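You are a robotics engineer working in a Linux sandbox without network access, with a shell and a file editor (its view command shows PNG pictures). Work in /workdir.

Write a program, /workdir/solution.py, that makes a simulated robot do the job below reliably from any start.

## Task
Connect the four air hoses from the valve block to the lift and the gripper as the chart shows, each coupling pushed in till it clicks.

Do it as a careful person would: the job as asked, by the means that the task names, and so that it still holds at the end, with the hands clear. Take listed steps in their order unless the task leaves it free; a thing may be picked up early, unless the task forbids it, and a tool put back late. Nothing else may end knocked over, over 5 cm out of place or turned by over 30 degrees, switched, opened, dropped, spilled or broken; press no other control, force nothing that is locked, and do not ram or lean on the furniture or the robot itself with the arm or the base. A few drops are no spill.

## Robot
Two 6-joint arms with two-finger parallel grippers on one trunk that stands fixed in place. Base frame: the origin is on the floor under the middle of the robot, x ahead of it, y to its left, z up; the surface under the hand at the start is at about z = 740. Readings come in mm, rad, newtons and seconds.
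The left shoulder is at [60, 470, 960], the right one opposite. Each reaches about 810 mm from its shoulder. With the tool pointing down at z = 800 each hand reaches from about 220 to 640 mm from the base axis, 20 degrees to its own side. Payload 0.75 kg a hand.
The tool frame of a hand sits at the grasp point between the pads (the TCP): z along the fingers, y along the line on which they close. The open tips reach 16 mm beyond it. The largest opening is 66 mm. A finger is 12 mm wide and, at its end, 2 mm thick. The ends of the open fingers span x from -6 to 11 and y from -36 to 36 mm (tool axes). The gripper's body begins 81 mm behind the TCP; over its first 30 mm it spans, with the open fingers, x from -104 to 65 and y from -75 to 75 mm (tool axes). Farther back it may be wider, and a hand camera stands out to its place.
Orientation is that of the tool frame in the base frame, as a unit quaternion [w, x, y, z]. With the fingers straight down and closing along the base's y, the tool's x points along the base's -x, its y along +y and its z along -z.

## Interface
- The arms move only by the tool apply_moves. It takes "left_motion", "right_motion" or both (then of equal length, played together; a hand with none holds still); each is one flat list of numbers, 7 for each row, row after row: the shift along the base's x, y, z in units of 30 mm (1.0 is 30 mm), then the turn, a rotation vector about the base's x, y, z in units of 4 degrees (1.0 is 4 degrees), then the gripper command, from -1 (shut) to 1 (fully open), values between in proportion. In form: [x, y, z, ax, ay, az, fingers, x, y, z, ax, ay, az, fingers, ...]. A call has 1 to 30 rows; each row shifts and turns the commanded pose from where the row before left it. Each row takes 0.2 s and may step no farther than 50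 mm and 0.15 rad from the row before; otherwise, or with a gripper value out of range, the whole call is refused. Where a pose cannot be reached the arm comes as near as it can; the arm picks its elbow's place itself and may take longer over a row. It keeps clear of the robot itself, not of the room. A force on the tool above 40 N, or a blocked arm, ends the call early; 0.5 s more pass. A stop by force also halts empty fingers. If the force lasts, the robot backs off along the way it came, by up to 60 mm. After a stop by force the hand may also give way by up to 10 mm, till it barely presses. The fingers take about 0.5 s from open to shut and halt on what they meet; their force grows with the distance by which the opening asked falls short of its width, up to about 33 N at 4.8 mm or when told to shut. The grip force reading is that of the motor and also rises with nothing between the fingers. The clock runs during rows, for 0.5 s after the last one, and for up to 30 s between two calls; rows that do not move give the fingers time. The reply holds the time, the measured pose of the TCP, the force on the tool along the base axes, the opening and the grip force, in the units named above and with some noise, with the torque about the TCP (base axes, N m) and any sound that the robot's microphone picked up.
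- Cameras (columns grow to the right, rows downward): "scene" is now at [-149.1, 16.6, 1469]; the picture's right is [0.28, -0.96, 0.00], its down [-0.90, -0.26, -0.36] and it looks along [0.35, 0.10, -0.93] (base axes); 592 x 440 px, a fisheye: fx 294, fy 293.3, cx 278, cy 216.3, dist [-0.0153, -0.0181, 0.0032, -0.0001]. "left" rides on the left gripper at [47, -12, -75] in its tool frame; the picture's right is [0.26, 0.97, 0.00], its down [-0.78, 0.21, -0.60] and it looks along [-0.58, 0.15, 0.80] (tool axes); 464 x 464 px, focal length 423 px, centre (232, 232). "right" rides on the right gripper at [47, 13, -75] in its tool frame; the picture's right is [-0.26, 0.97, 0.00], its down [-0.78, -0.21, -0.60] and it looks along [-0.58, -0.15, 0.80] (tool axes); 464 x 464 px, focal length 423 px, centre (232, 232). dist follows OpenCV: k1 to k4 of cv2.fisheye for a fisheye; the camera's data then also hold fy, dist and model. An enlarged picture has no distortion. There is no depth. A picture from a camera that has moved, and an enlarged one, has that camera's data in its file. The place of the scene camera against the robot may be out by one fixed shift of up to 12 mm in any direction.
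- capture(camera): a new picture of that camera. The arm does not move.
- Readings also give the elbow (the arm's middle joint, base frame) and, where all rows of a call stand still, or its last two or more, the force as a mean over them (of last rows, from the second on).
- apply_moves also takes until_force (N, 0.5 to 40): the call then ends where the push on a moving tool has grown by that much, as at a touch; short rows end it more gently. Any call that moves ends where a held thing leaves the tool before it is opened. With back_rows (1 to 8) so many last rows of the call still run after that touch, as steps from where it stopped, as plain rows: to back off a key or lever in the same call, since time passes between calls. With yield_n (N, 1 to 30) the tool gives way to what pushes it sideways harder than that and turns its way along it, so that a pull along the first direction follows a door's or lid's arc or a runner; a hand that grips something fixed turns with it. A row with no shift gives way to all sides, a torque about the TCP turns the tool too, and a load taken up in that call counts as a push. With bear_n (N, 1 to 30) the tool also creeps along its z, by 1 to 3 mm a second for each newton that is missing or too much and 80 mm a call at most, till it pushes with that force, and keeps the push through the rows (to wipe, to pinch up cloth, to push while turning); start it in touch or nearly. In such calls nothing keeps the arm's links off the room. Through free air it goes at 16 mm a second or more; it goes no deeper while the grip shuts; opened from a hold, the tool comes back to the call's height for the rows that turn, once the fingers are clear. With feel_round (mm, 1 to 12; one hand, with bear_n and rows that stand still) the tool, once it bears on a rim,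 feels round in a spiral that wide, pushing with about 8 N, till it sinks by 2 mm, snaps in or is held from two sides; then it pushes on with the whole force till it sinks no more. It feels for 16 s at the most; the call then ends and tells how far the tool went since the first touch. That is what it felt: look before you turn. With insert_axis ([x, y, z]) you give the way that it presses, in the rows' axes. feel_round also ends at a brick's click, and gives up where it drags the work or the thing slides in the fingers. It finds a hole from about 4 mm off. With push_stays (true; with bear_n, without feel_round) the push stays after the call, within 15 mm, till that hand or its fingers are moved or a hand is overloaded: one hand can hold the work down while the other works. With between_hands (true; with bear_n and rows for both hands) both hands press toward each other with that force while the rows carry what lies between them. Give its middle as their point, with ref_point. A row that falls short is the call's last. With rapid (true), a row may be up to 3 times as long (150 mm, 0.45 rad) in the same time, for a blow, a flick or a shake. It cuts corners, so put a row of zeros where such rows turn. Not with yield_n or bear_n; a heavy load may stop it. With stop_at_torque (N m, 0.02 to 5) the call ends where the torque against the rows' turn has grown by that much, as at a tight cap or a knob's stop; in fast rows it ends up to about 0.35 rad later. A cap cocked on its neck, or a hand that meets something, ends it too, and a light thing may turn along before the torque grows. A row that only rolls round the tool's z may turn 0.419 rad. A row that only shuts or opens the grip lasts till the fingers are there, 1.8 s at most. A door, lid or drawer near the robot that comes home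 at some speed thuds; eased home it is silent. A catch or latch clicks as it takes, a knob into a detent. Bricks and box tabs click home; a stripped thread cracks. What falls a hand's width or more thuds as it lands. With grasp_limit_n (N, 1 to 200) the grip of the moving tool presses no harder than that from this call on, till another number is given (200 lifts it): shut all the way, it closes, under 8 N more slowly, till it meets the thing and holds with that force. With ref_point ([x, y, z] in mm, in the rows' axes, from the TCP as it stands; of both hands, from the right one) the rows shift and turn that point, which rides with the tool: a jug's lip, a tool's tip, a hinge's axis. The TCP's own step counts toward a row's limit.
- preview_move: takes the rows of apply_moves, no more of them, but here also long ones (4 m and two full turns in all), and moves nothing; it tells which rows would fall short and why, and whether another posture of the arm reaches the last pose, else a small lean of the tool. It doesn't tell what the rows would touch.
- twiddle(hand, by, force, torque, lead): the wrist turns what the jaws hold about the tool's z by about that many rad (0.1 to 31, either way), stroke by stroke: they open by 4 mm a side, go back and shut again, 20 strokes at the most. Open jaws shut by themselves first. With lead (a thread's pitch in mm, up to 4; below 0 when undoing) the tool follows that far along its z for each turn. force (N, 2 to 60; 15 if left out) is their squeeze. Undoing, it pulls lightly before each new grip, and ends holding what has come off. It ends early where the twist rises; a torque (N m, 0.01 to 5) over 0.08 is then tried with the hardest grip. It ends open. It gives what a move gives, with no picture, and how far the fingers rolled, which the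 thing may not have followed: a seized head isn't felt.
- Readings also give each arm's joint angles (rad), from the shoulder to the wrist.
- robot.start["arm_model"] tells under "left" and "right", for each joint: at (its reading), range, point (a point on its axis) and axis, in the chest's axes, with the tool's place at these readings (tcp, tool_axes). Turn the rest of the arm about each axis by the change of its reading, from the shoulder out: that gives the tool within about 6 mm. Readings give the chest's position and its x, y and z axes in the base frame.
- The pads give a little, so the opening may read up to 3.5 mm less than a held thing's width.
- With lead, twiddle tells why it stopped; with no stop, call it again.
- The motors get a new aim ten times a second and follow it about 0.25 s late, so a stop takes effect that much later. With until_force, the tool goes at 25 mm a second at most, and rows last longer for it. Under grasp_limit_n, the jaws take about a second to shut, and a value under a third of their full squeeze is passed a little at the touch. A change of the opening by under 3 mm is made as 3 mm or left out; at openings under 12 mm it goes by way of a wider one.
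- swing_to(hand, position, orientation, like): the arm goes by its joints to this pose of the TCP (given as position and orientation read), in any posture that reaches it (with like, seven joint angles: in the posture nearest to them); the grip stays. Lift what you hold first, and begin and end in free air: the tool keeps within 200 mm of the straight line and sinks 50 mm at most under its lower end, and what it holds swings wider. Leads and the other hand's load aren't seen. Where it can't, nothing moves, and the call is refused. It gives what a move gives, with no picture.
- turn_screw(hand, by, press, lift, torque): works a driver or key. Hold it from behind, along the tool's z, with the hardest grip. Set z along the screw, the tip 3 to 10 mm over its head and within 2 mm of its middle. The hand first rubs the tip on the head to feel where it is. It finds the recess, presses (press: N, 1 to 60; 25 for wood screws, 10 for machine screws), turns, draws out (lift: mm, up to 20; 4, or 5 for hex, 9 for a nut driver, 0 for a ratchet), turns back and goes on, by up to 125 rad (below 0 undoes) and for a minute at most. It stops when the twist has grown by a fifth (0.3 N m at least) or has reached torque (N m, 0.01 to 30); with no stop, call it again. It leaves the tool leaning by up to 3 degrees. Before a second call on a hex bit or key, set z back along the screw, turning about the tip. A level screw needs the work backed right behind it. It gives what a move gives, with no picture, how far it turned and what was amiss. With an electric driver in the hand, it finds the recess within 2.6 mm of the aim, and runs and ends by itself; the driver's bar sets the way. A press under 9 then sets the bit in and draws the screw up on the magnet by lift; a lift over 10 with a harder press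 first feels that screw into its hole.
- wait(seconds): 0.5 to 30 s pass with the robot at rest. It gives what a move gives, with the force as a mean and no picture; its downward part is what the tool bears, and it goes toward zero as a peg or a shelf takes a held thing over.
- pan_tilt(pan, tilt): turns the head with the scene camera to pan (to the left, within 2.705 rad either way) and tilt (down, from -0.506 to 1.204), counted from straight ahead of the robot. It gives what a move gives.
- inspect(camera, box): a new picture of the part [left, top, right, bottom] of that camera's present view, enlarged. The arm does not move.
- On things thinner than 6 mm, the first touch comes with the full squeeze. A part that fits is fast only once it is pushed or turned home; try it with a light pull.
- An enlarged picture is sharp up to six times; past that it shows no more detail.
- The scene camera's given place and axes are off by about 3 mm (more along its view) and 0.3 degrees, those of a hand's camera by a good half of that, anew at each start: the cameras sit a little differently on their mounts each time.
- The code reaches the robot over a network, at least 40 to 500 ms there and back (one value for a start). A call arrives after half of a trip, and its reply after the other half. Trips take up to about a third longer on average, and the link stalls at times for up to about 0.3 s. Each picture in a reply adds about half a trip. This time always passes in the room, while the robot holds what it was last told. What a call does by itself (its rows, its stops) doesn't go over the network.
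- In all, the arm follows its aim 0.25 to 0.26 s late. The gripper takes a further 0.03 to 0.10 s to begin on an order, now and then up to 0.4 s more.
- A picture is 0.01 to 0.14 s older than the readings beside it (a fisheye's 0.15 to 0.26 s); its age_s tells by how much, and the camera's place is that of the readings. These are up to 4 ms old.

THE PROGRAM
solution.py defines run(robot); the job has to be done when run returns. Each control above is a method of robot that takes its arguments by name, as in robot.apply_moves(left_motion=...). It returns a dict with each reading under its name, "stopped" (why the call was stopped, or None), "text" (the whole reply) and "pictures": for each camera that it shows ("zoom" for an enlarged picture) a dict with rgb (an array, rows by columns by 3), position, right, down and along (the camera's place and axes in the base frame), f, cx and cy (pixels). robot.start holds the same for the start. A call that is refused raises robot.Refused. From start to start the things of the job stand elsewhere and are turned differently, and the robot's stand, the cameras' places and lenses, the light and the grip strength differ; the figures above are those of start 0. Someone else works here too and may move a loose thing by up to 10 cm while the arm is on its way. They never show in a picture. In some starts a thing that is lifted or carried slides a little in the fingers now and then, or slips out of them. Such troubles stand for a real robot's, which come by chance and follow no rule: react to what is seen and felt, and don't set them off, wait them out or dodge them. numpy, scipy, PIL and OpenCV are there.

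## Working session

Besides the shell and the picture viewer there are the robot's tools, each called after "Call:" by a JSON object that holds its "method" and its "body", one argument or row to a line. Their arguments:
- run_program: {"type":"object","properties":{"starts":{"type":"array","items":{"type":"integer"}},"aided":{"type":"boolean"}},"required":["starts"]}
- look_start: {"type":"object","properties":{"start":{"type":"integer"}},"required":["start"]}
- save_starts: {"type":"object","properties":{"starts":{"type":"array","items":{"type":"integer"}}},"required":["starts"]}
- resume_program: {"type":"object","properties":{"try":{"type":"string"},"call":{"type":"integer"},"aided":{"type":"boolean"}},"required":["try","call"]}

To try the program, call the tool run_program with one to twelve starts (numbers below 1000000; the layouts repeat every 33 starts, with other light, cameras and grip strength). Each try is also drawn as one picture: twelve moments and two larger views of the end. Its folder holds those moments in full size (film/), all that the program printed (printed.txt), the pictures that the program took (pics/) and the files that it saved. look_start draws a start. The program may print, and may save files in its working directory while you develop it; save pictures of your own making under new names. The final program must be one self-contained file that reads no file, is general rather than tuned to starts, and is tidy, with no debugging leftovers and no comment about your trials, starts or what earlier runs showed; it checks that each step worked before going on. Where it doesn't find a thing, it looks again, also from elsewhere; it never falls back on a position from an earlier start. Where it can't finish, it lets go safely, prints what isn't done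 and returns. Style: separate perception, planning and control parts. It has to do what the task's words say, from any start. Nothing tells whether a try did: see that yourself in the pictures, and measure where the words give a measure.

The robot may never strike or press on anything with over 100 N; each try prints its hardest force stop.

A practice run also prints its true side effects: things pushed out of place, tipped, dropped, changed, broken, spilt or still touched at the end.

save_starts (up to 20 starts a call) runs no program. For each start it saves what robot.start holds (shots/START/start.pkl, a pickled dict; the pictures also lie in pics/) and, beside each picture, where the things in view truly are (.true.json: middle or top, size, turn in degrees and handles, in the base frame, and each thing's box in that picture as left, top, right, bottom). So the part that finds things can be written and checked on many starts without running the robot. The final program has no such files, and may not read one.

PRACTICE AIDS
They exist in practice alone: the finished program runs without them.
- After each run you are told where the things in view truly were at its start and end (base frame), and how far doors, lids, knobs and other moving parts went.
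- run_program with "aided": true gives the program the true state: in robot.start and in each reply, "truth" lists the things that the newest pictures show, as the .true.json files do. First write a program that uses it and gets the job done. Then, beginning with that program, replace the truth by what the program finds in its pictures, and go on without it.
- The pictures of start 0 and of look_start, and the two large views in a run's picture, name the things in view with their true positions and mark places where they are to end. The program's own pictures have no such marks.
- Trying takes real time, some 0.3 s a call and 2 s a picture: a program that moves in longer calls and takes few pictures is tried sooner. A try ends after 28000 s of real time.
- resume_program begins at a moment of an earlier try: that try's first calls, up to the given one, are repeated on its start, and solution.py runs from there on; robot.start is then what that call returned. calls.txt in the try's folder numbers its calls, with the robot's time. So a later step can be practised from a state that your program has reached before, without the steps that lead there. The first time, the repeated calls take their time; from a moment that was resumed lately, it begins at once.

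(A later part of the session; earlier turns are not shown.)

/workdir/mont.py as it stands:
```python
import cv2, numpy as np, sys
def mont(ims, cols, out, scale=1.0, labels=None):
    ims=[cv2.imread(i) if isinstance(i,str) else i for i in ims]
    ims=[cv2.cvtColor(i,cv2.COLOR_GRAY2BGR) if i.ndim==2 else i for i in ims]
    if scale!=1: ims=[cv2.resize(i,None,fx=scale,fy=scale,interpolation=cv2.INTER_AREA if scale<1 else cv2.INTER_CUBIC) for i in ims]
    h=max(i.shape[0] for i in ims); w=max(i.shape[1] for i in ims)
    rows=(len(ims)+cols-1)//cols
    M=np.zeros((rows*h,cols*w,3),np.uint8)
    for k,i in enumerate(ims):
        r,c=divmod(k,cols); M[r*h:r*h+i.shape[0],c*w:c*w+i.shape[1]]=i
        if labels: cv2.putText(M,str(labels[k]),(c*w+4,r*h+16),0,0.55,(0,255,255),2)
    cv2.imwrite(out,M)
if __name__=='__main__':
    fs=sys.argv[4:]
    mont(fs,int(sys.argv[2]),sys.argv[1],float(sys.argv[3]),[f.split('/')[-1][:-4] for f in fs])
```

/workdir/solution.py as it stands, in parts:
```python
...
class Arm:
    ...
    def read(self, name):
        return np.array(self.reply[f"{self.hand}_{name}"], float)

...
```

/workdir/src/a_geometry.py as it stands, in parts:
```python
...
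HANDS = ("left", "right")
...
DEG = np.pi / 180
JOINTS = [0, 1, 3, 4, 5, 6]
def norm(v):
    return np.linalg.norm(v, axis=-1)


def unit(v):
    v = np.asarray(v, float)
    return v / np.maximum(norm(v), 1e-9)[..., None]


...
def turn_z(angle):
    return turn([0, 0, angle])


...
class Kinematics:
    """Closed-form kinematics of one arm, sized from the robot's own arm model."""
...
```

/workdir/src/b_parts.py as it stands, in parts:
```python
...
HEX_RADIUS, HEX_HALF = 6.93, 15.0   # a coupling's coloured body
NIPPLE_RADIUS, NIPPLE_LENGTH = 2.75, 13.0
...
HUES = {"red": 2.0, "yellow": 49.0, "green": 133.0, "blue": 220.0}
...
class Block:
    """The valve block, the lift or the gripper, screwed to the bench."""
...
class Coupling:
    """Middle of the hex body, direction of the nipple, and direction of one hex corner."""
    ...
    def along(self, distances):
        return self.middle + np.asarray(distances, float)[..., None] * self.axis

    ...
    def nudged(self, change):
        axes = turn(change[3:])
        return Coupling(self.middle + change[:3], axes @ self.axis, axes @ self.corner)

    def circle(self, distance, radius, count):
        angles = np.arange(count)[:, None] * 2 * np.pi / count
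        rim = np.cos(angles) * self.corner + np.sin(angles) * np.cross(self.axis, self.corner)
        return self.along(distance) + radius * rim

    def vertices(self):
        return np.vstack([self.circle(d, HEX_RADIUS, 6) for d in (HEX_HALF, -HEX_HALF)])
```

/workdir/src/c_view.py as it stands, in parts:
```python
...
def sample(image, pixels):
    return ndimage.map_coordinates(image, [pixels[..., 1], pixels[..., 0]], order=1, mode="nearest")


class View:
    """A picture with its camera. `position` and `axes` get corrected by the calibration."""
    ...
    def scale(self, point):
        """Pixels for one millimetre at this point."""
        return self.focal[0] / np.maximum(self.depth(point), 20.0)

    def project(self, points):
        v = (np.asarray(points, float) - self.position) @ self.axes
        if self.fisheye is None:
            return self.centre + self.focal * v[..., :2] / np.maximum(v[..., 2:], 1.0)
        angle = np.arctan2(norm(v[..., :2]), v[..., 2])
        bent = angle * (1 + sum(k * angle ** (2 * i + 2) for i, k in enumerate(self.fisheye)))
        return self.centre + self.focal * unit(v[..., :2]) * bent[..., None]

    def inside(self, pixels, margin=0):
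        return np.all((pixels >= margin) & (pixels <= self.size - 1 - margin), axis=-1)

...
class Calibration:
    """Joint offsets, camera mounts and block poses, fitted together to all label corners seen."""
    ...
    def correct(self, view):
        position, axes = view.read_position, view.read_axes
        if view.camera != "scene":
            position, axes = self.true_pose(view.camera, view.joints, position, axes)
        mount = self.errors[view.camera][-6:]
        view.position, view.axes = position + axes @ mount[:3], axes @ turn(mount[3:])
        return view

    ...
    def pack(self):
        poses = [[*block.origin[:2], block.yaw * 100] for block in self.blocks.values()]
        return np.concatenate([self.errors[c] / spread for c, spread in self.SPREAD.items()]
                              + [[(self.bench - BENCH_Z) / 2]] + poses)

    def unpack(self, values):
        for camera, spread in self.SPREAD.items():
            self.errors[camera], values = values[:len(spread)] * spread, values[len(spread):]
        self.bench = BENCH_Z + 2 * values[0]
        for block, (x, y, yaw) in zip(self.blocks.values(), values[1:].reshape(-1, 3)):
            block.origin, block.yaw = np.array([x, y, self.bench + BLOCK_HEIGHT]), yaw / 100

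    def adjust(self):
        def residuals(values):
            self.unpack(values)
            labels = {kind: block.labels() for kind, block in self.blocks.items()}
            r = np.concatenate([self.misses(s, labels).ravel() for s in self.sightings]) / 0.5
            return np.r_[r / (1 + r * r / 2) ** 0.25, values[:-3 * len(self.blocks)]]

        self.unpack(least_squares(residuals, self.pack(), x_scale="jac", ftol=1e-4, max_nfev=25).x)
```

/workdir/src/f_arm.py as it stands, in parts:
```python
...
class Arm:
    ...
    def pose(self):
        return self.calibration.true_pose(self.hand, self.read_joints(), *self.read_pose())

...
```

Call:
{"method": "run_program", "body": {
  "starts": [0,7,17,18],
  "aided": true
}}

```text
start 0: the program crashed; ended at 10 s after 8 calls; force stops 0; side effects: none; picture: runs/008_start0/film.png
truly, at the start (base frame, mm): yellow hose middle [364.0, 342.0, 743.0]; yellow coupling middle [267.0, 397.0, 746.0], turned -106.0 degrees; yellow coupling middle [252.0, 347.0, 746.0], turned -106.0 degrees; green hose middle [367.0, -253.0, 743.0]; green coupling middle [262.0, -213.0, 746.0], turned -98.0 degrees; green coupling middle [255.0, -264.0, 746.0], turned -98.0 degrees; blue hose middle [485.0, 265.0, 743.0]; blue coupling middle [374.0, 274.0, 746.0], turned -81.0 degrees; blue coupling middle [382.0, 223.0, 746.0], turned -81.0 degrees; red hose middle [530.0, -354.0, 743.0]; red coupling middle [419.0, -352.0, 746.0], turned -78.0 degrees; red coupling middle [429.0, -403.0, 746.0], turned -78.0 degrees
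truly, at the end (base frame, mm): yellow hose middle [364.0, 342.0, 743.0]; yellow coupling middle [267.0, 397.0, 746.0], turned -106.0 degrees; yellow coupling middle [252.0, 347.0, 746.0], turned -106.0 degrees; green hose middle [367.0, -253.0, 743.0]; green coupling middle [262.0, -213.0, 746.0], turned -98.0 degrees; green coupling middle [255.0, -264.0, 746.0], turned -98.0 degrees; blue hose middle [485.0, 265.0, 743.0]; blue coupling middle [374.0, 274.0, 746.0], turned -81.0 degrees; blue coupling middle [382.0, 223.0, 746.0], turned -81.0 degrees; red hose middle [530.0, -354.0, 743.0]; red coupling middle [419.0, -352.0, 746.0], turned -78.0 degrees; red coupling middle [429.0, -403.0, 746.0], turned -78.0 degrees
{'valve': (array([454.56,  13.2 , 780.3 ]), 0), 'lift': (array([308.15, 138.25, 780.3 ]), 0), 'gripper': (array([308.23, -83.33, 780.3 ]), 0)}
True False Traceback (most recent call last):
  File "<frozen runpy>", line 203, in _run_module_as_main
  File "<frozen runpy>", line 88, in _run_code
  File "solution.py", line 531, in run
    try: main(robot)
         ~~~~^^^^^^^
  File "solution.py", line 549, in main
    for k,b in cal.blocks.items(): print(cal.add(zoom(b.origin,260),.03,2),end=' ')
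                                                 ~~~~^^^^^^^^^^^^^^
  File "solution.py", line 546, in zoom
    return pic('scene',[*(c-r),*(c+r)])
  File "solution.py", line 537, in pic
    r=robot.capture(camera=c) if box is None else robot.inspect(camera=c,box=[float(v) for v in box])
                                                  ~~~~~~~~~~~~~^^^^^^^^^^^^^^^^^^^^^^^^^^^^^^^^^^^^^^
  File "/workdir/dev/rec.py", line 9, in call
    r=getattr(s.r,name)(**kw); s.n+=1
           ~~~~~~~~~~~~^^
Refused: 634.0728511882834 is not a number from 0 to 592

start 7: the program crashed; ended at 9 s after 7 calls; force stops 0; side effects: none; picture: runs/008_start7/film.png
truly, at the start (base frame, mm): yellow hose middle [471.0, 380.0, 743.0]; yellow coupling middle [368.0, 336.0, 746.0], turned -54.0 degrees; yellow coupling middle [399.0, 294.0, 746.0], turned -54.0 degrees; green hose middle [338.0, -306.0, 743.0]; green coupling middle [233.0, -345.0, 746.0], turned -57.0 degrees; green coupling middle [262.0, -388.0, 746.0], turned -57.0 degrees; blue hose middle [341.0, 189.0, 743.0]; blue coupling middle [230.0, 199.0, 746.0], turned -82.0 degrees; blue coupling middle [237.0, 147.0, 746.0], turned -82.0 degrees; red hose middle [437.0, -495.0, 743.0]; red coupling middle [347.0, -427.0, 746.0], turned -114.0 degrees; red coupling middle [327.0, -475.0, 746.0], turned -114.0 degrees; hose chart middle [624.0, 46.0, 873.0], turned -80.0 degrees
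truly, at the end (base frame, mm): yellow hose middle [471.0, 380.0, 743.0]; yellow coupling middle [368.0, 336.0, 746.0], turned -54.0 degrees; yellow coupling middle [399.0, 294.0, 746.0], turned -54.0 degrees; green hose middle [338.0, -306.0, 743.0]; green coupling middle [233.0, -345.0, 746.0], turned -57.0 degrees; green coupling middle [262.0, -388.0, 746.0], turned -57.0 degrees; blue hose middle [341.0, 189.0, 743.0]; blue coupling middle [230.0, 199.0, 746.0], turned -82.0 degrees; blue coupling middle [237.0, 147.0, 746.0], turned -82.0 degrees; red hose middle [437.0, -495.0, 743.0]; red coupling middle [347.0, -427.0, 746.0], turned -114.0 degrees; red coupling middle [327.0, -475.0, 746.0], turned -114.0 degrees
{'valve': (array([403.02, -86.73, 780.3 ]), 0), 'lift': (array([256.81,  37.92, 780.3 ]), 0), 'gripper': (array([ 257.57, -183.16,  780.3 ]), 0)}
True Traceback (most recent call last):
  File "<frozen runpy>", line 203, in _run_module_as_main
  File "<frozen runpy>", line 88, in _run_code
  File "solution.py", line 531, in run
    try: main(robot)
         ~~~~^^^^^^^
  File "solution.py", line 549, in main
    for k,b in cal.blocks.items(): print(cal.add(zoom(b.origin,260),.03,2),end=' ')
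                                                 ~~~~^^^^^^^^^^^^^^
  File "solution.py", line 546, in zoom
    return pic('scene',[*(c-r),*(c+r)])
  File "solution.py", line 537, in pic
    r=robot.capture(camera=c) if box is None else robot.inspect(camera=c,box=[float(v) for v in box])
                                                  ~~~~~~~~~~~~~^^^^^^^^^^^^^^^^^^^^^^^^^^^^^^^^^^^^^^
  File "/workdir/dev/rec.py", line 9, in call
    r=getattr(s.r,name)(**kw); s.n+=1
           ~~~~~~~~~~~~^^
Refused: -118.16975769824857 is not a number from 0 to 592

start 17: the program crashed; ended at 11 s after 7 calls; force stops 0; side effects: none; picture: runs/008_start17/film.png
truly, at the start (base frame, mm): yellow hose middle [477.0, 282.0, 743.0]; yellow coupling middle [365.0, 285.0, 746.0], turned -78.0 degrees; yellow coupling middle [376.0, 234.0, 746.0], turned -78.0 degrees; green hose middle [262.0, -339.0, 744.0]; blue hose middle [393.0, 140.0, 743.0]; blue coupling middle [282.0, 133.0, 746.0], turned -73.0 degrees; blue coupling middle [297.0, 83.0, 746.0], turned -73.0 degrees; red hose middle [430.0, -461.0, 743.0]; red coupling middle [325.0, -500.0, 746.0], turned -56.0 degrees; red coupling middle [354.0, -543.0, 746.0], turned -56.0 degrees; hose chart middle [649.0, -189.0, 873.0], turned -71.0 degrees
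truly, at the end (base frame, mm): yellow hose middle [477.0, 282.0, 743.0]; yellow coupling middle [365.0, 285.0, 746.0], turned -78.0 degrees; yellow coupling middle [376.0, 234.0, 746.0], turned -78.0 degrees; green hose middle [262.0, -339.0, 744.0]; green coupling middle [202.0, -305.0, 746.0], turned -81.0 degrees; blue hose middle [393.0, 140.0, 743.0]; blue coupling middle [282.0, 133.0, 746.0], turned -73.0 degrees; blue coupling middle [297.0, 83.0, 746.0], turned -73.0 degrees; red hose middle [430.0, -461.0, 743.0]; red coupling middle [325.0, -500.0, 746.0], turned -56.0 degrees; red coupling middle [354.0, -543.0, 746.0], turned -56.0 degrees
{'valve': (array([ 396.57, -137.62,  780.3 ]), 0), 'lift': (array([250.93, -12.04, 780.3 ]), -1), 'gripper': (array([ 249.46, -233.59,  780.3 ]), 0)}
True Traceback (most recent call last):
  File "<frozen runpy>", line 203, in _run_module_as_main
  File "<frozen runpy>", line 88, in _run_code
  File "solution.py", line 531, in run
    try: main(robot)
         ~~~~^^^^^^^
  File "solution.py", line 549, in main
    for k,b in cal.blocks.items(): print(cal.add(zoom(b.origin,260),.03,2),end=' ')
                                                 ~~~~^^^^^^^^^^^^^^
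  File "solution.py", line 546, in zoom
    return pic('scene',[*(c-r),*(c+r)])
  File "solution.py", line 537, in pic
    r=robot.capture(camera=c) if box is None else robot.inspect(camera=c,box=[float(v) for v in box])
                                                  ~~~~~~~~~~~~~^^^^^^^^^^^^^^^^^^^^^^^^^^^^^^^^^^^^^^
  File "/workdir/dev/rec.py", line 9, in call
    r=getattr(s.r,name)(**kw); s.n+=1
           ~~~~~~~~~~~~^^
Refused: 695.8039927175265 is not a number from 0 to 592

start 18: the program crashed; ended at 9 s after 7 calls; force stops 0; side effects: none; picture: runs/008_start18/film.png
truly, at the start (base frame, mm): yellow hose middle [304.0, 307.0, 744.0]; green hose middle [441.0, -369.0, 744.0]; green coupling middle [351.0, -304.0, 746.0], turned -113.0 degrees; green coupling middle [331.0, -352.0, 746.0], turned -113.0 degrees; blue hose middle [300.0, 323.0, 744.0]; red hose middle [423.0, -440.0, 743.0]; red coupling middle [313.0, -463.0, 746.0], turned -66.0 degrees; red coupling middle [335.0, -510.0, 746.0], turned -65.0 degrees; hose chart middle [660.0, -21.0, 873.0], turned -86.0 degrees
truly, at the end (base frame, mm): yellow hose middle [304.0, 307.0, 744.0]; green hose middle [441.0, -369.0, 744.0]; green coupling middle [351.0, -304.0, 746.0], turned -113.0 degrees; green coupling middle [331.0, -352.0, 746.0], turned -113.0 degrees; blue hose middle [300.0, 323.0, 744.0]; blue coupling middle [226.0, 239.0, 746.0], turned -53.0 degrees; red hose middle [423.0, -440.0, 743.0]; red coupling middle [313.0, -463.0, 746.0], turned -66.0 degrees; red coupling middle [335.0, -510.0, 746.0], turned -65.0 degrees
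{'valve': (array([411.7 , -29.42, 780.3 ]), 0), 'lift': (array([266.28,  95.15, 780.3 ]), 0), 'gripper': (array([ 265.94, -125.75,  780.3 ]), 0)}
True Traceback (most recent call last):
  File "<frozen runpy>", line 203, in _run_module_as_main
  File "<frozen runpy>", line 88, in _run_code
  File "solution.py", line 531, in run
    try: main(robot)
         ~~~~^^^^^^^
  File "solution.py", line 549, in main
    for k,b in cal.blocks.items(): print(cal.add(zoom(b.origin,260),.03,2),end=' ')
                                                 ~~~~^^^^^^^^^^^^^^
  File "solution.py", line 546, in zoom
    return pic('scene',[*(c-r),*(c+r)])
  File "solution.py", line 537, in pic
    r=robot.capture(camera=c) if box is None else robot.inspect(camera=c,box=[float(v) for v in box])
                                                  ~~~~~~~~~~~~~^^^^^^^^^^^^^^^^^^^^^^^^^^^^^^^^^^^^^^
  File "/workdir/dev/rec.py", line 9, in call
    r=getattr(s.r,name)(**kw); s.n+=1
           ~~~~~~~~~~~~^^
Refused: -137.98086149223906 is not a number from 0 to 592
```

```bash
cd /workdir && python3 - <<'E'
s=open('src/c_view.py').read()
s=s.replace("""    def adjust(self):
        def residuals""","""    def adjust(self):
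        start, poses = self.pack(), 3 * len(self.blocks)

        def residuals""")
s=s.replace("values[:-3 * len(self.blocks)]]","values[:-poses], (values - start)[-poses:] / 100]")
s=s.replace("least_squares(residuals, self.pack(), x_scale=\"jac\", ftol","least_squares(residuals, start, ftol")
open('src/c_view.py','w').write(s)
E
cat src/*.py exp.py > solution.py
```

```text
(no output)
```

Call:
{"method": "run_program", "body": {
  "starts": [0,7,17,18],
  "aided": true
}}

```text
start 0: the program ran to its end; ended at 78 s after 47 calls; force stops 0; side effects: none; picture: runs/009_start0/film.png
truly, at the start (base frame, mm): yellow hose middle [364.0, 342.0, 743.0]; yellow coupling middle [267.0, 397.0, 746.0], turned -106.0 degrees; yellow coupling middle [252.0, 347.0, 746.0], turned -106.0 degrees; green hose middle [367.0, -253.0, 743.0]; green coupling middle [262.0, -213.0, 746.0], turned -98.0 degrees; green coupling middle [255.0, -264.0, 746.0], turned -98.0 degrees; blue hose middle [485.0, 265.0, 743.0]; blue coupling middle [374.0, 274.0, 746.0], turned -81.0 degrees; blue coupling middle [382.0, 223.0, 746.0], turned -81.0 degrees; red hose middle [530.0, -354.0, 743.0]; red coupling middle [419.0, -352.0, 746.0], turned -78.0 degrees; red coupling middle [429.0, -403.0, 746.0], turned -78.0 degrees
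truly, at the end (base frame, mm): yellow hose middle [364.0, 342.0, 743.0]; yellow coupling middle [267.0, 397.0, 746.0], turned -106.0 degrees; yellow coupling middle [252.0, 347.0, 746.0], turned -106.0 degrees; green hose middle [367.0, -253.0, 743.0]; green coupling middle [262.0, -213.0, 746.0], turned -98.0 degrees; green coupling middle [255.0, -264.0, 746.0], turned -98.0 degrees; blue hose middle [485.0, 265.0, 743.0]; blue coupling middle [374.0, 274.0, 746.0], turned -81.0 degrees; blue coupling middle [382.0, 223.0, 746.0], turned -81.0 degrees; red hose middle [530.0, -354.0, 743.0]; red coupling middle [419.0, -352.0, 746.0], turned -78.0 degrees; red coupling middle [429.0, -403.0, 746.0], turned -78.0 degrees
{'valve': (array([454.57,  13.16, 780.3 ]), 0), 'lift': (array([308.18, 138.26, 780.3 ]), 0), 'gripper': (array([308.39, -83.42, 780.3 ]), 0)}
True True True True 7 0.3; True 8 0.2; True 6 0.2; True 5 0.2; True 7 0.2; False 7 0.0; True 7 0.4; True 8 0.4; True 7 0.3; True 6 0.4; True 6 0.3; False 6 0.0; 
scene [] [ 5.51 -7.81 12.62] [-0.04  0.19  0.41]
left [ 0.85 -0.36  0.28 -0.14 -2.93  0.45] [1.31 0.6  0.19] [0.07 0.09 0.05]
right [ 0.88  0.15 -0.35 -3.6  -0.05  0.31] [-1.57  0.7   2.1 ] [-0.02 -0.11 -0.06]
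{'valve': (array([463.26,   4.57, 782.08]), np.float64(-0.4)), 'lift': (array([318.79, 129.6 , 782.08]), np.float64(-0.5)), 'gripper': (array([316.82, -89.96, 782.08]), np.float64(-0.5))}

start 7: the program ran to its end; ended at 68 s after 47 calls; force stops 0; side effects: none; picture: runs/009_start7/film.png
truly, at the start (base frame, mm): yellow hose middle [471.0, 380.0, 743.0]; yellow coupling middle [368.0, 336.0, 746.0], turned -54.0 degrees; yellow coupling middle [399.0, 294.0, 746.0], turned -54.0 degrees; green hose middle [338.0, -306.0, 743.0]; green coupling middle [233.0, -345.0, 746.0], turned -57.0 degrees; green coupling middle [262.0, -388.0, 746.0], turned -57.0 degrees; blue hose middle [341.0, 189.0, 743.0]; blue coupling middle [230.0, 199.0, 746.0], turned -82.0 degrees; blue coupling middle [237.0, 147.0, 746.0], turned -82.0 degrees; red hose middle [437.0, -495.0, 743.0]; red coupling middle [347.0, -427.0, 746.0], turned -114.0 degrees; red coupling middle [327.0, -475.0, 746.0], turned -114.0 degrees; hose chart middle [624.0, 46.0, 873.0], turned -80.0 degrees
truly, at the end (base frame, mm): yellow hose middle [471.0, 380.0, 743.0]; yellow coupling middle [368.0, 336.0, 746.0], turned -54.0 degrees; yellow coupling middle [399.0, 294.0, 746.0], turned -54.0 degrees; green hose middle [338.0, -306.0, 743.0]; green coupling middle [233.0, -345.0, 746.0], turned -57.0 degrees; green coupling middle [262.0, -388.0, 746.0], turned -57.0 degrees; blue hose middle [341.0, 189.0, 743.0]; blue coupling middle [230.0, 199.0, 746.0], turned -82.0 degrees; blue coupling middle [237.0, 147.0, 746.0], turned -82.0 degrees; red hose middle [437.0, -495.0, 743.0]; red coupling middle [347.0, -427.0, 746.0], turned -114.0 degrees; red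 coupling middle [327.0, -475.0, 746.0], turned -114.0 degrees
{'valve': (array([403.03, -86.99, 780.3 ]), 0), 'lift': (array([256.84,  38.01, 780.3 ]), 0), 'gripper': (array([ 257.44, -183.4 ,  780.3 ]), 0)}
True True True True 7 0.2; True 9 0.2; True 6 0.2; True 7 0.2;    ! 22 26.7 left hand out of reach, approached as far as the arm can: row 1 (row 1: the arm would meet the robot's body; short by 4.0 mm and 0.035 rad)
True 7 0.2; False 7 0.0; True 7 0.5; True 9 0.4; True 6 0.3;    ! 37 53.8 right hand out of reach, approached as far as the arm can: row 9 (row 9: the arm would meet the robot's body; short by 7.0 mm and 0.035 rad)
True 4 0.4;    ! 39 55.4 right hand out of reach, approached as far as the arm can: row 2 (row 2: the arm would meet the robot's body; short by 9.0 mm and 0.052 rad)
True 6 0.3; False 6 0.0; 
scene [] [ 6.14 -3.66  6.76] [-0.29 -0.36 -0.11]
left [ 0.88 -0.05  0.13 -3.29  2.05  2.  ] [ 0.64 -1.77  0.29] [0.07 0.04 0.03]
right [ 0.21 -0.12  0.72  0.84 -0.9   0.01] [ 1.9   0.3  -2.67] [-0.16  0.12  0.07]
{'valve': (array([404.32, -86.97, 778.62]), np.float64(0.4)), 'lift': (array([258.53,  36.06, 778.62]), np.float64(0.3)), 'gripper': (array([ 260.09, -183.72,  778.62]), np.float64(0.3))}

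start 17: the program ran to its end; ended at 64 s after 41 calls; force stops 0; side effects: none; picture: runs/009_start17/film.png
truly, at the start (base frame, mm): yellow hose middle [477.0, 282.0, 743.0]; yellow coupling middle [365.0, 285.0, 746.0], turned -78.0 degrees; yellow coupling middle [376.0, 234.0, 746.0], turned -78.0 degrees; green hose middle [262.0, -339.0, 744.0]; blue hose middle [393.0, 140.0, 743.0]; blue coupling middle [282.0, 133.0, 746.0], turned -73.0 degrees; blue coupling middle [297.0, 83.0, 746.0], turned -73.0 degrees; red hose middle [430.0, -461.0, 743.0]; red coupling middle [325.0, -500.0, 746.0], turned -56.0 degrees; red coupling middle [354.0, -543.0, 746.0], turned -56.0 degrees; hose chart middle [649.0, -189.0, 873.0], turned -71.0 degrees
truly, at the end (base frame, mm): yellow hose middle [477.0, 282.0, 743.0]; yellow coupling middle [365.0, 285.0, 746.0], turned -78.0 degrees; yellow coupling middle [376.0, 234.0, 746.0], turned -78.0 degrees; green hose middle [262.0, -339.0, 744.0]; green coupling middle [194.0, -254.0, 746.0], turned -81.0 degrees; green coupling middle [202.0, -305.0, 746.0], turned -81.0 degrees; blue hose middle [393.0, 140.0, 743.0]; blue coupling middle [282.0, 133.0, 746.0], turned -73.0 degrees; blue coupling middle [297.0, 83.0, 746.0], turned -73.0 degrees; red hose middle [430.0, -461.0, 743.0]; red coupling middle [325.0, -500.0, 746.0], turned -56.0 degrees; red coupling middle [354.0, -543.0, 746.0], turned -56.0 degrees
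{'valve': (array([ 396.5 , -137.48,  780.3 ]), 0), 'lift': (array([250.87, -12.03, 780.3 ]), 0), 'gripper': (array([ 249.4 , -233.45,  780.3 ]), 0)}
True True True no ik -35 -15
True 9 0.3; no ik 5 5
   ! 16 21.5 left hand out of reach, approached as far as the arm can: row 9 (row 9: the arm would meet the robot's body; short by 6.0 mm and 0.017 rad)
True 8 0.2;    ! 18 23.1 left hand out of reach, approached as far as the arm can: row 1 (row 1: the arm would meet the robot's body; short by 5.0 mm and 0.035 rad)
True 8 0.2; no ik -30 -35
True 7 0.3; True 8 0.2; True 6 0.3;    ! 31 48.4 right hand out of reach, approached as far as the arm can: row 7 (row 7: the arm would meet the robot's body; short by 7.0 mm and 0.035 rad)
True 6 0.3;    ! 33 50.3 right hand out of reach, approached as far as the arm can: row 2 (row 2: the arm would meet the robot's body; short by 4.0 mm and 0.017 rad)
True 7 0.3; False 7 0.0; 
scene [] [ 2.   -8.39 15.51] [ 0.12 -0.02 -0.41]
left [-0.33 -0.63 -0.08  0.7   0.56 -1.85] [0.21 0.64 0.6 ] [ 0.06 -0.22 -0.16]
right [ 0.41 -0.19  0.01  0.58 -1.1   4.  ] [0.41 1.7  1.16] [ 0.12 -0.    0.03]
{'valve': (array([ 411.31, -138.08,  781.03]), np.float64(0.1)), 'lift': (array([265.36, -14.38, 781.03]), np.float64(0.1)), 'gripper': (array([ 265.46, -234.22,  781.03]), np.float64(0.1))}

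start 18: the program ran to its end; ended at 64 s after 47 calls; force stops 0; side effects: none; picture: runs/009_start18/film.png
truly, at the start (base frame, mm): yellow hose middle [304.0, 307.0, 744.0]; green hose middle [441.0, -369.0, 744.0]; green coupling middle [351.0, -304.0, 746.0], turned -113.0 degrees; green coupling middle [331.0, -352.0, 746.0], turned -113.0 degrees; blue hose middle [300.0, 323.0, 744.0]; red hose middle [423.0, -440.0, 743.0]; red coupling middle [313.0, -463.0, 746.0], turned -66.0 degrees; red coupling middle [335.0, -510.0, 746.0], turned -65.0 degrees; hose chart middle [660.0, -21.0, 873.0], turned -86.0 degrees
truly, at the end (base frame, mm): yellow hose middle [304.0, 307.0, 744.0]; yellow coupling middle [221.0, 382.0, 746.0], turned -117.0 degrees; yellow coupling middle [197.0, 338.0, 747.0], turned -119.0 degrees; green hose middle [441.0, -369.0, 744.0]; green coupling middle [351.0, -304.0, 746.0], turned -113.0 degrees; green coupling middle [331.0, -352.0, 746.0], turned -113.0 degrees; blue hose middle [300.0, 323.0, 744.0]; blue coupling middle [197.0, 281.0, 746.0], turned -54.0 degrees; blue coupling middle [226.0, 239.0, 746.0], turned -53.0 degrees; red hose middle [423.0, -440.0, 743.0]; red coupling middle [313.0, -463.0, 746.0], turned -66.0 degrees; red coupling middle [335.0, -510.0, 746.0], turned -65.0 degrees
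{'valve': (array([411.7 , -29.42, 780.3 ]), 0), 'lift': (array([266.28,  95.15, 780.3 ]), 0), 'gripper': (array([ 265.94, -125.75,  780.3 ]), 0)}
True True True True 7 0.3; True 9 0.1; True 5 0.2; True 7 0.2;    ! 22 25.4 left hand out of reach, approached as far as the arm can: row 1 (row 1: the arm would meet the robot's body; short by 4.0 mm and 0.035 rad)
True 8 0.2; False 8 0.0; True 7 0.6; True 7 0.4; True 6 0.4;    ! 37 51.1 right hand out of reach, approached as far as the arm can: row 8 (row 8: the arm would meet the robot's body; short by 4.0 mm and 0.017 rad)
True 4 0.3;    ! 39 52.3 right hand out of reach, approached as far as the arm can: row 1 (row 1: the arm would meet the robot's body; short by 5.0 mm and 0.035 rad)
True 5 0.3; False 5 0.0; 
scene [] [13.28  8.49 -2.89] [ 0.06  0.08 -0.22]
left [-0.32 -0.33  0.07  1.94  1.25  0.61] [-2.39  0.63  0.37] [0.12 0.   0.03]
right [ 1.44  0.    0.36 -4.33  1.26 -0.66] [ 0.29 -0.16  4.68] [-0.14 -0.13 -0.1 ]
{'valve': (array([402.6 , -43.67, 780.98]), np.float64(0.1)), 'lift': (array([256.63,  79.96, 780.98]), np.float64(0.1)), 'gripper': (array([ 257.15, -139.83,  780.98]), np.float64(0.1))}
```

```bash
cd /workdir && cat > dev/load.py <<'E'
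import glob,pickle,sys
sys.path.insert(0,'/workdir')
from mont import mont
exec(''.join(open(f).read() for f in sorted(glob.glob('/workdir/src/*.py'))))
np.set_printoptions(precision=2, suppress=True, linewidth=200)
def load(run,st):
    d=f'/workdir/runs/{run:03d}_start{st}'
    log=pickle.load(open(d+'/log.pkl','rb')); S=pickle.load(open('/workdir/shots/0/start.pkl','rb'))
    kin={h:Kinematics(S['arm_model'][h],np.array([0,0,960.])) for h in HANDS}
    cal=Calibration(kin); ks,x=pickle.load(open(d+'/cal.pkl','rb'))[:2]; cal.blocks={k:Block(k,[0,0,0],0) for k in ks}; cal.unpack(x)
    V=[]
    for e in log:
        if e['kind']=='pic':
            v=cal.correct(View(e['c'],e['pic'],None if e['c']=='scene' else np.array(e['r'][e['c']+'_joint angles'])[JOINTS])); v.e=e; V.append(v)
    return cal,V,log
def bgr(v): return np.ascontiguousarray(v.rgb[...,::-1])
E
cat > tmp/v.py <<'E'
import sys; sys.path.insert(0,'dev')
from load import *
ims=[];L=[]
for st,sel in ((17,[5,8,9,-2,-1]),(18,[6,7,16,17,15]),(7,[2,6,16,17,-1])):
    cal,V,log=load(9,st)
    for i in sel:
        im=bgr(V[i])
        P=V[i].project([[x,y,833] for x in (170,180) for y in range(-500,500,20)])
        for p in P: cv2.circle(im,tuple(int(c) for c in p),1,(255,0,255),-1)
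        ims.append(cv2.resize(im,(350,350),interpolation=cv2.INTER_AREA)); L.append(f'{st}:{i}')
mont(ims,5,'tmp/a.png',1,L)
E
python3 tmp/v.py
```

```text
(no output)
```

View /workdir/tmp/a.png

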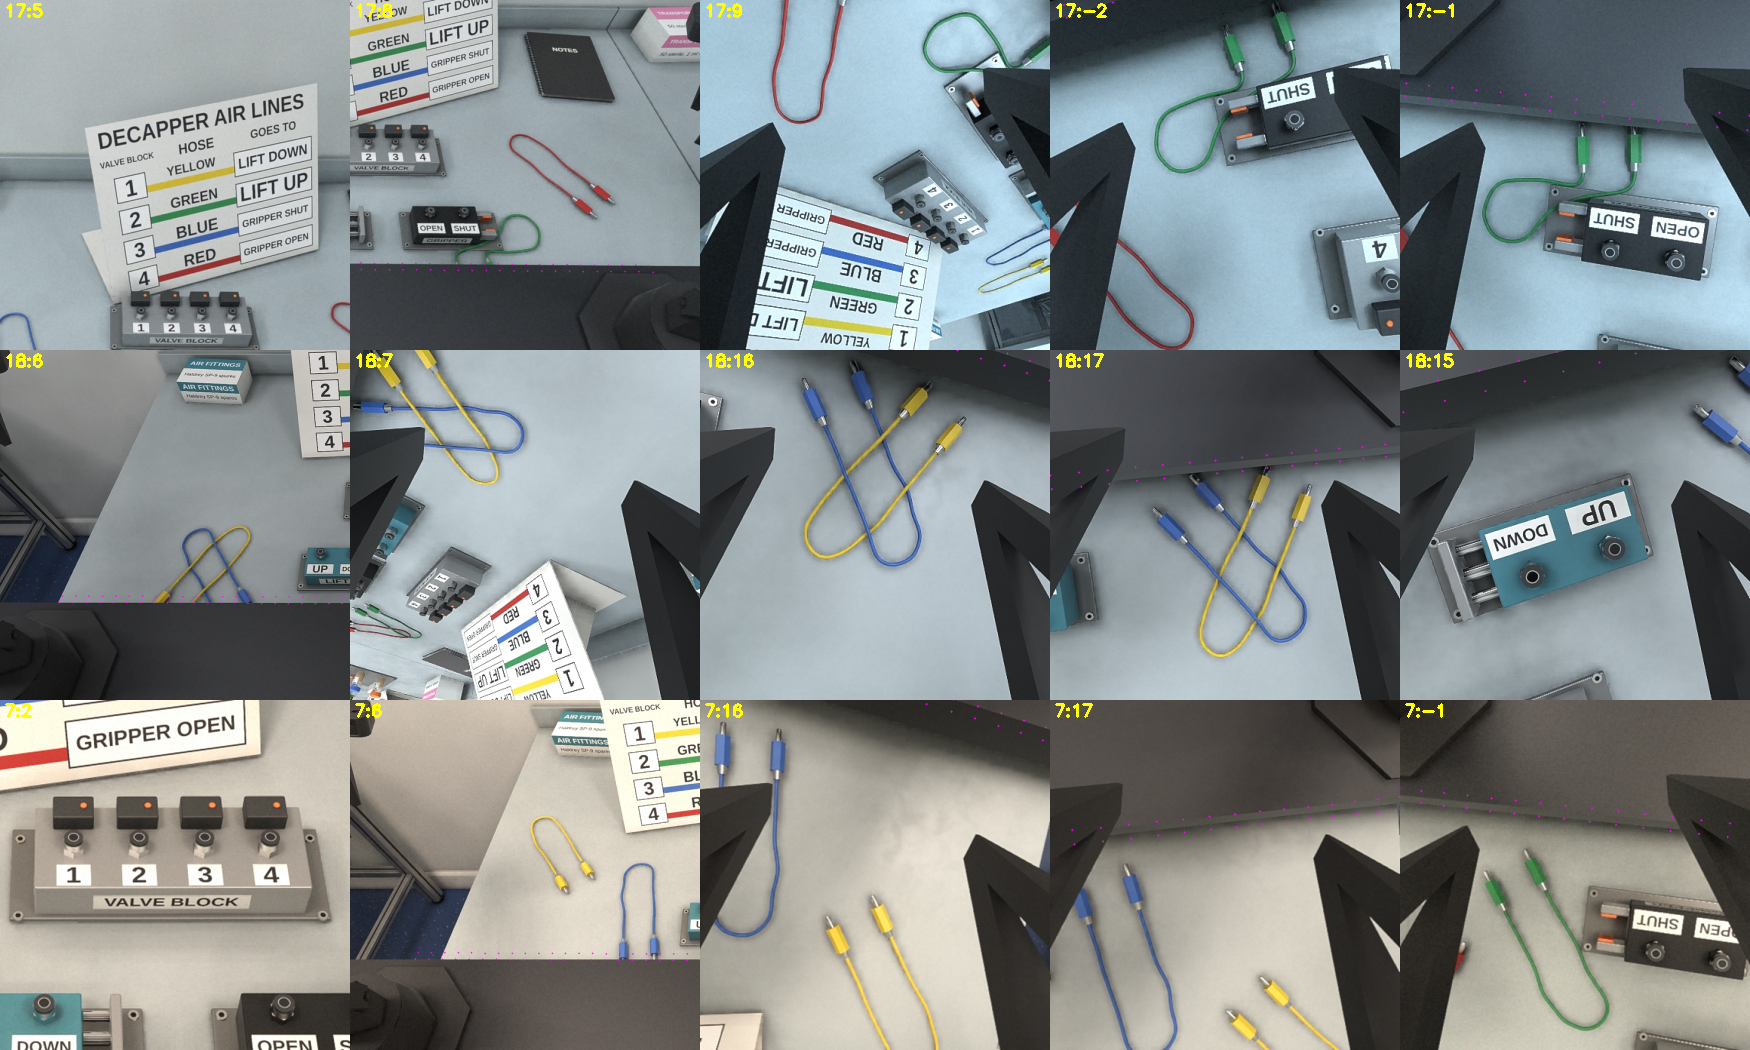

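```bash
cd /workdir && cat > src/d_hoses.py <<'E'


# ======================================================================================
# Perception: colours and couplings
# ======================================================================================

def chroma(view):
    """White-balanced colour of each pixel as a complex number (its angle is the hue), and brightness."""
    if "chroma" not in view.cache:
        rgb = cv2.GaussianBlur(view.rgb.astype(np.float32), (0, 0), 0.6)
        top = rgb.max(axis=2)
        grey = rgb[(np.ptp(rgb, axis=2) < 0.27 * top) & (top > 70) & (top < 250)]
        if len(grey) > 2000:
            cast = np.median(grey / grey.mean(axis=1, keepdims=True), axis=0)
            rgb = rgb / cast.astype(np.float32)
        red, green, blue = np.moveaxis(rgb, 2, 0)
        view.cache["chroma"] = red - (green + blue) / 2 + 0.866j * (green - blue), rgb.max(axis=2)
    return view.cache["chroma"]


def strength(view, colour):
    """How much of a hose's colour each pixel has."""
    if colour not in view.cache:
        turned = chroma(view)[0] * np.exp(-1j * HUES[colour] * DEG)
        width = HUE_WIDTHS[colour] * DEG
        view.cache[colour] = np.float32(np.abs(turned) * np.clip(3 - 2 * np.abs(np.angle(turned)) / width, 0, 1))
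    return view.cache[colour]


def colour_mask(view, colour):
    if ("mask", colour) not in view.cache:
        amount = strength(view, colour)
        peak = cv2.dilate(amount, np.ones((5, 5), np.uint8))
        view.cache["mask", colour] = np.uint8((amount > 0.27 * chroma(view)[1] + 4) & (amount > 0.45 * peak))
    return view.cache["mask", colour]


def outline(view, coupling, spacing=1.5):
    """Points on the hex body's outline (as blends of its vertices) and their outward normals."""
    pixels = view.project(coupling.vertices())
    ring = cv2.convexHull(np.float32(pixels), returnPoints=False).ravel()
    blends, normals = [], []
    for i, j in zip(ring, np.roll(ring, -1)):
        side = pixels[j] - pixels[i]
        count = min(int(norm(side) / max(spacing * view.scale(coupling.middle), 2)), 30)
        normal = unit([side[1], -side[0]])
        for t in (np.arange(count) + 0.5) / max(count, 1):
            blends.append(np.eye(12)[i] * (1 - t) + np.eye(12)[j] * t)
            normals.append(normal * np.sign(normal @ (pixels[i] - pixels.mean(axis=0))))
    return np.reshape(blends, (-1, 12)), np.reshape(normals, (-1, 2))


def find_outline(view, colour, coupling, reach):
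    """Where the colour ends near each outline point: (blends, normals, pixels) of those found."""
    blends, normals = outline(view, coupling)
    pixels = view.project(blends @ coupling.vertices())
    span = max(reach * view.scale(coupling.middle), 1.5) + 2.5
    steps = np.arange(-span, span, 0.5)
    profile = sample(strength(view, colour), pixels[:, None] + steps[:, None] * normals[:, None])
    inner, outer = profile[:, :-8], profile[:, 8:]
    merit = (inner - 2 * outer) * (1 - 0.4 * np.abs(steps[4:-4]) / span)
    rows, best = np.arange(len(pixels)), merit.argmax(axis=1)
    drop = np.maximum(-np.gradient(profile, axis=1), 0) * (np.abs(np.arange(len(steps)) - best[:, None] - 4) <= 5)
    weight = np.maximum(drop - 0.3 * drop.max(axis=1, keepdims=True), 0) + 1e-9
    edges = pixels + (weight @ steps / weight.sum(axis=1))[:, None] * normals
    good = (merit[rows, best] > 5) & view.inside(edges, 3)
    good &= sample(colour_mask(view, colour), np.round(edges - 2 * normals)) > 0
    return blends[good], normals[good], edges[good]


def fit_coupling(views, colour, coupling, prior, reaches=(4, 2.5, 1.5, 0.8)):
    """Fits the hex body to its outline in the views; `prior` gives further residuals of a pose."""
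    for reach in reaches:
        found = [(view, *find_outline(view, colour, coupling, reach)) for view in views]

        def misses(candidate):
            corners = candidate.vertices()
            return np.concatenate([np.sum((view.project(blends @ corners) - edges) * normals, axis=1)
                                   for view, blends, normals, edges in found])

        soft = np.concatenate([np.full(len(edges), max(0.25 * reach * view.scale(coupling.middle), 0.5))
                               for view, _, _, edges in found])
        for _ in range(5):
            weights = 0.8 / np.sqrt(1 + (misses(coupling) / soft) ** 2)
            trials = [coupling] + [coupling.nudged(step) for step in np.eye(6) * 1e-3]
            r = np.array([np.r_[misses(trial) * weights, prior(trial)] for trial in trials])
            slope = (r[1:] - r[0]) / 1e-3
            damping = np.diag([0.01] * 3 + [10.0] * 3)
            coupling = coupling.nudged(-np.linalg.solve(slope @ slope.T + damping, slope @ r[0]))
    return coupling
E
cat >> src/b_parts.py <<'E'
E
sed -i 's/^HUES = .*/HUES = {"red": 2.0, "yellow": 49.0, "green": 131.0, "blue": 222.0}\nHUE_WIDTHS = {"red": 8.0, "yellow": 12.0, "green": 20.0, "blue": 14.0}/' src/b_parts.py
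cat >> dev/load.py <<'E'
def draw(im,v,c,k=1,col=(255,0,255),o=(0,0)):
    f=lambda X:np.int32(((v.project(X)+.5-o)*k-.5)*16)
    cv2.polylines(im,[cv2.convexHull(f(c.vertices()))],True,col,1,cv2.LINE_AA,4)
    cv2.polylines(im,[cv2.convexHull(f(np.vstack([c.circle(HEX_HALF,NIPPLE_RADIUS,16),c.circle(HEX_HALF+NIPPLE_LENGTH,NIPPLE_RADIUS,16)])))],True,(255,255,0),1,cv2.LINE_AA,4)
def crop(v,c,size=300,mm=75,others=()):
    u=v.project(c.middle+3*c.axis); r=mm/2*v.scale(c.middle); o=u-r; k=size/2/r
    im=cv2.warpAffine(bgr(v),np.array([[k,0,(.5-o[0])*k-.5],[0,k,(.5-o[1])*k-.5]]),(size,size),flags=cv2.INTER_CUBIC); draw(im,v,c,k,o=o)
    for x in others: draw(im,v,x,k,(0,255,0),o)
    return im
def truec(t):
    h=(t['yaw']+90)*DEG; a=-turn_z(h)[:,0]
    return Coupling(np.array(t['centre'])-3*a,a)
E
cat > tmp/v.py <<'E'
import sys; sys.path.insert(0,'dev')
from load import *
import load as LD
ims=[];L=[]
for st in (0,7,17,18):
    cal,V,log=load(9,st)
    T={}
    for v in V:
        for t in v.e['truth']:
            if 'coupling' in t['name']: T[tuple(np.round(np.array(t['centre'])/20))]=t
    for t in T.values():
        c=truec(t); col=t['name'].split()[0]
        vs=[v for v in V[1:] if v.inside(v.project(c.vertices()),3).all() and sample(colour_mask(v,col),np.round(v.project(c.along([-8,0,8])))).all()]
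        if len(vs)<2: continue
        f=fit_coupling(vs,col,c,lambda x:[0])
        ends=[];sides=[]
        for v in vs:
            b,n,e=find_outline(v,col,f,2); r=np.sum((e-v.project(b@f.vertices()))*n,1)/v.scale(f.middle); s=b[:,:6].sum(1); end=(s<1e-6)|(s>1-1e-6)
            ends+=list(r[end]); sides+=list(r[~end])
        v=max(vs,key=lambda v:v.scale(c.middle)); u=np.int32(v.project(f.middle)); ch,br=chroma(v)
        print(st,col,len(vs),f.middle-t['centre'],'ax',round((f.middle-t['centre'])@f.axis,1),(f.axis-c.axis)/DEG,round(f.corner[2]/DEG),'end %.2f side %.2f'%(np.median(ends),np.median(sides)),'hue %.0f sat %.2f'%(np.angle(ch[u[1],u[0]])/DEG,abs(ch[u[1],u[0]])/br[u[1],u[0]]))
        ims.append((v.scale(c.middle),crop(v,f)))
mont([i for s,i in sorted(ims,key=lambda x:-x[0])[:5]],5,'tmp/a.png')
E
python3 tmp/v.py
```

```text
0 green 8 [ 4.19 -3.46  0.98] ax -4.7 [0.07 0.49 0.41] 1 end -0.59 side -0.01 hue 131 sat 0.46
0 green 6 [ 4.19 -3.98 -0.27] ax -4.7 [ 0.02  0.14 -0.52] 6 end -1.45 side -0.01 hue 131 sat 0.41
0 blue 4 [ 8.69 -4.04  0.37] ax -7.9 [0.42 0.3  7.25] -15 end -0.40 side 0.13 hue -138 sat 0.52
0 blue 8 [ 9.23 -4.57 -0.24] ax -8.3 [ 1.06  0.72 11.45] -25 end -0.49 side 0.10 hue -137 sat 0.52
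0 red 7 [ 2.46 -3.72  2.42] ax -1.7 [-0.1   0.51  0.55] 3 end -1.25 side -0.24 hue 2 sat 0.68
0 red 6 [ 2.65 -3.61  2.64] ax -1.9 [-0.1   0.49  0.31] 1 end -1.03 side -0.06 hue 2 sat 0.69
7 yellow 2 [-3.51  6.12  0.07] ax -0.7 [-0.41  0.64  2.03] -8 end -2.36 side -0.04 hue 49 sat 0.73
7 green 5 [-0.2   4.02 -2.36] ax -2.1 [ 0.53 -0.8  -0.26] -2 end -1.03 side -0.05 hue 129 sat 0.39
7 green 5 [-0.05  3.97 -2.33] ax -2.2 [ 0.57 -0.86 -0.34] 1 end -0.66 side -0.14 hue 129 sat 0.35
7 blue 2 [-4.37  1.01 -0.01] ax 3.7 [ 4.67 -4.44 20.44] -3 end -0.01 side 0.02 hue -139 sat 0.48
7 blue 4 [-4.5   1.85  1.02] ax 4.2 [ 2.81 -2.55 16.24] 2 end -0.16 side 0.01 hue -139 sat 0.48
7 red 4 [ 1.6   0.79 -2.38] ax -1.2 [-0.45 -1.06  1.13] 1 end -1.88 side -0.06 hue 2 sat 0.66
7 red 2 [-1.95  2.79  0.06] ax 3.0 [1.05 1.37 6.56] 4 end -0.20 side -0.07 hue 2 sat 0.68
17 yellow 6 [1.71 0.97 1.47] ax -1.8 [0.01 0.01 1.11] -6 end -1.44 side -0.04 hue 47 sat 0.64
17 yellow 7 [0.94 1.32 1.93] ax -1.2 [-0.06  0.33  1.2 ] -10 end -0.96 side -0.01 hue 47 sat 0.67
17 blue 5 [2.2  1.47 2.24] ax -2.5 [-0.06  0.33  1.94] 0 end -1.18 side -0.13 hue -138 sat 0.52
17 blue 3 [2.36 2.25 1.94] ax -2.6 [0.56 0.58 8.96] -2 end -0.38 side 0.05 hue -139 sat 0.50
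17 red 2 [ 5.68  2.63 -0.44] ax -6.2 [-0.7   1.11  1.58] -9 end -1.56 side -0.03 hue 2 sat 0.68
17 red 3 [ 5.68  2.65 -0.11] ax -6.2 [-0.84  1.34  1.97] -11 end -1.58 side -0.07 hue 1 sat 0.68
17 green 5 [5.44 1.87 0.37] ax -5.7 [-0.09  0.6  -0.64] -6 end -1.54 side 0.02 hue 134 sat 0.45
17 green 4 [ 4.07  1.47 -0.14] ax -4.2 [ 0.01  0.23 -2.37] 7 end -1.95 side -0.00 hue 134 sat 0.49
18 green 2 [ -1.2  -14.58  -3.29] ax -10.2 [14.01 18.22 11.56] 20 end -0.23 side -0.12 hue 132 sat 0.42
18 red 2 [-3.28 -1.09  3.01] ax 3.4 [ 0.19 -0.41 -0.06] -4 end -2.14 side 0.00 hue 1 sat 0.62
18 yellow 3 [-1.75 -3.86 -2.55] ax -0.3 [-0.2  -0.53  2.75] 3 end -1.54 side -0.02 hue 46 sat 0.58
18 yellow 3 [-1.84 -5.8   1.06] ax -1.2 [-0.01 -0.15 -2.79] 0 end -0.64 side 0.02 hue 46 sat 0.65
```

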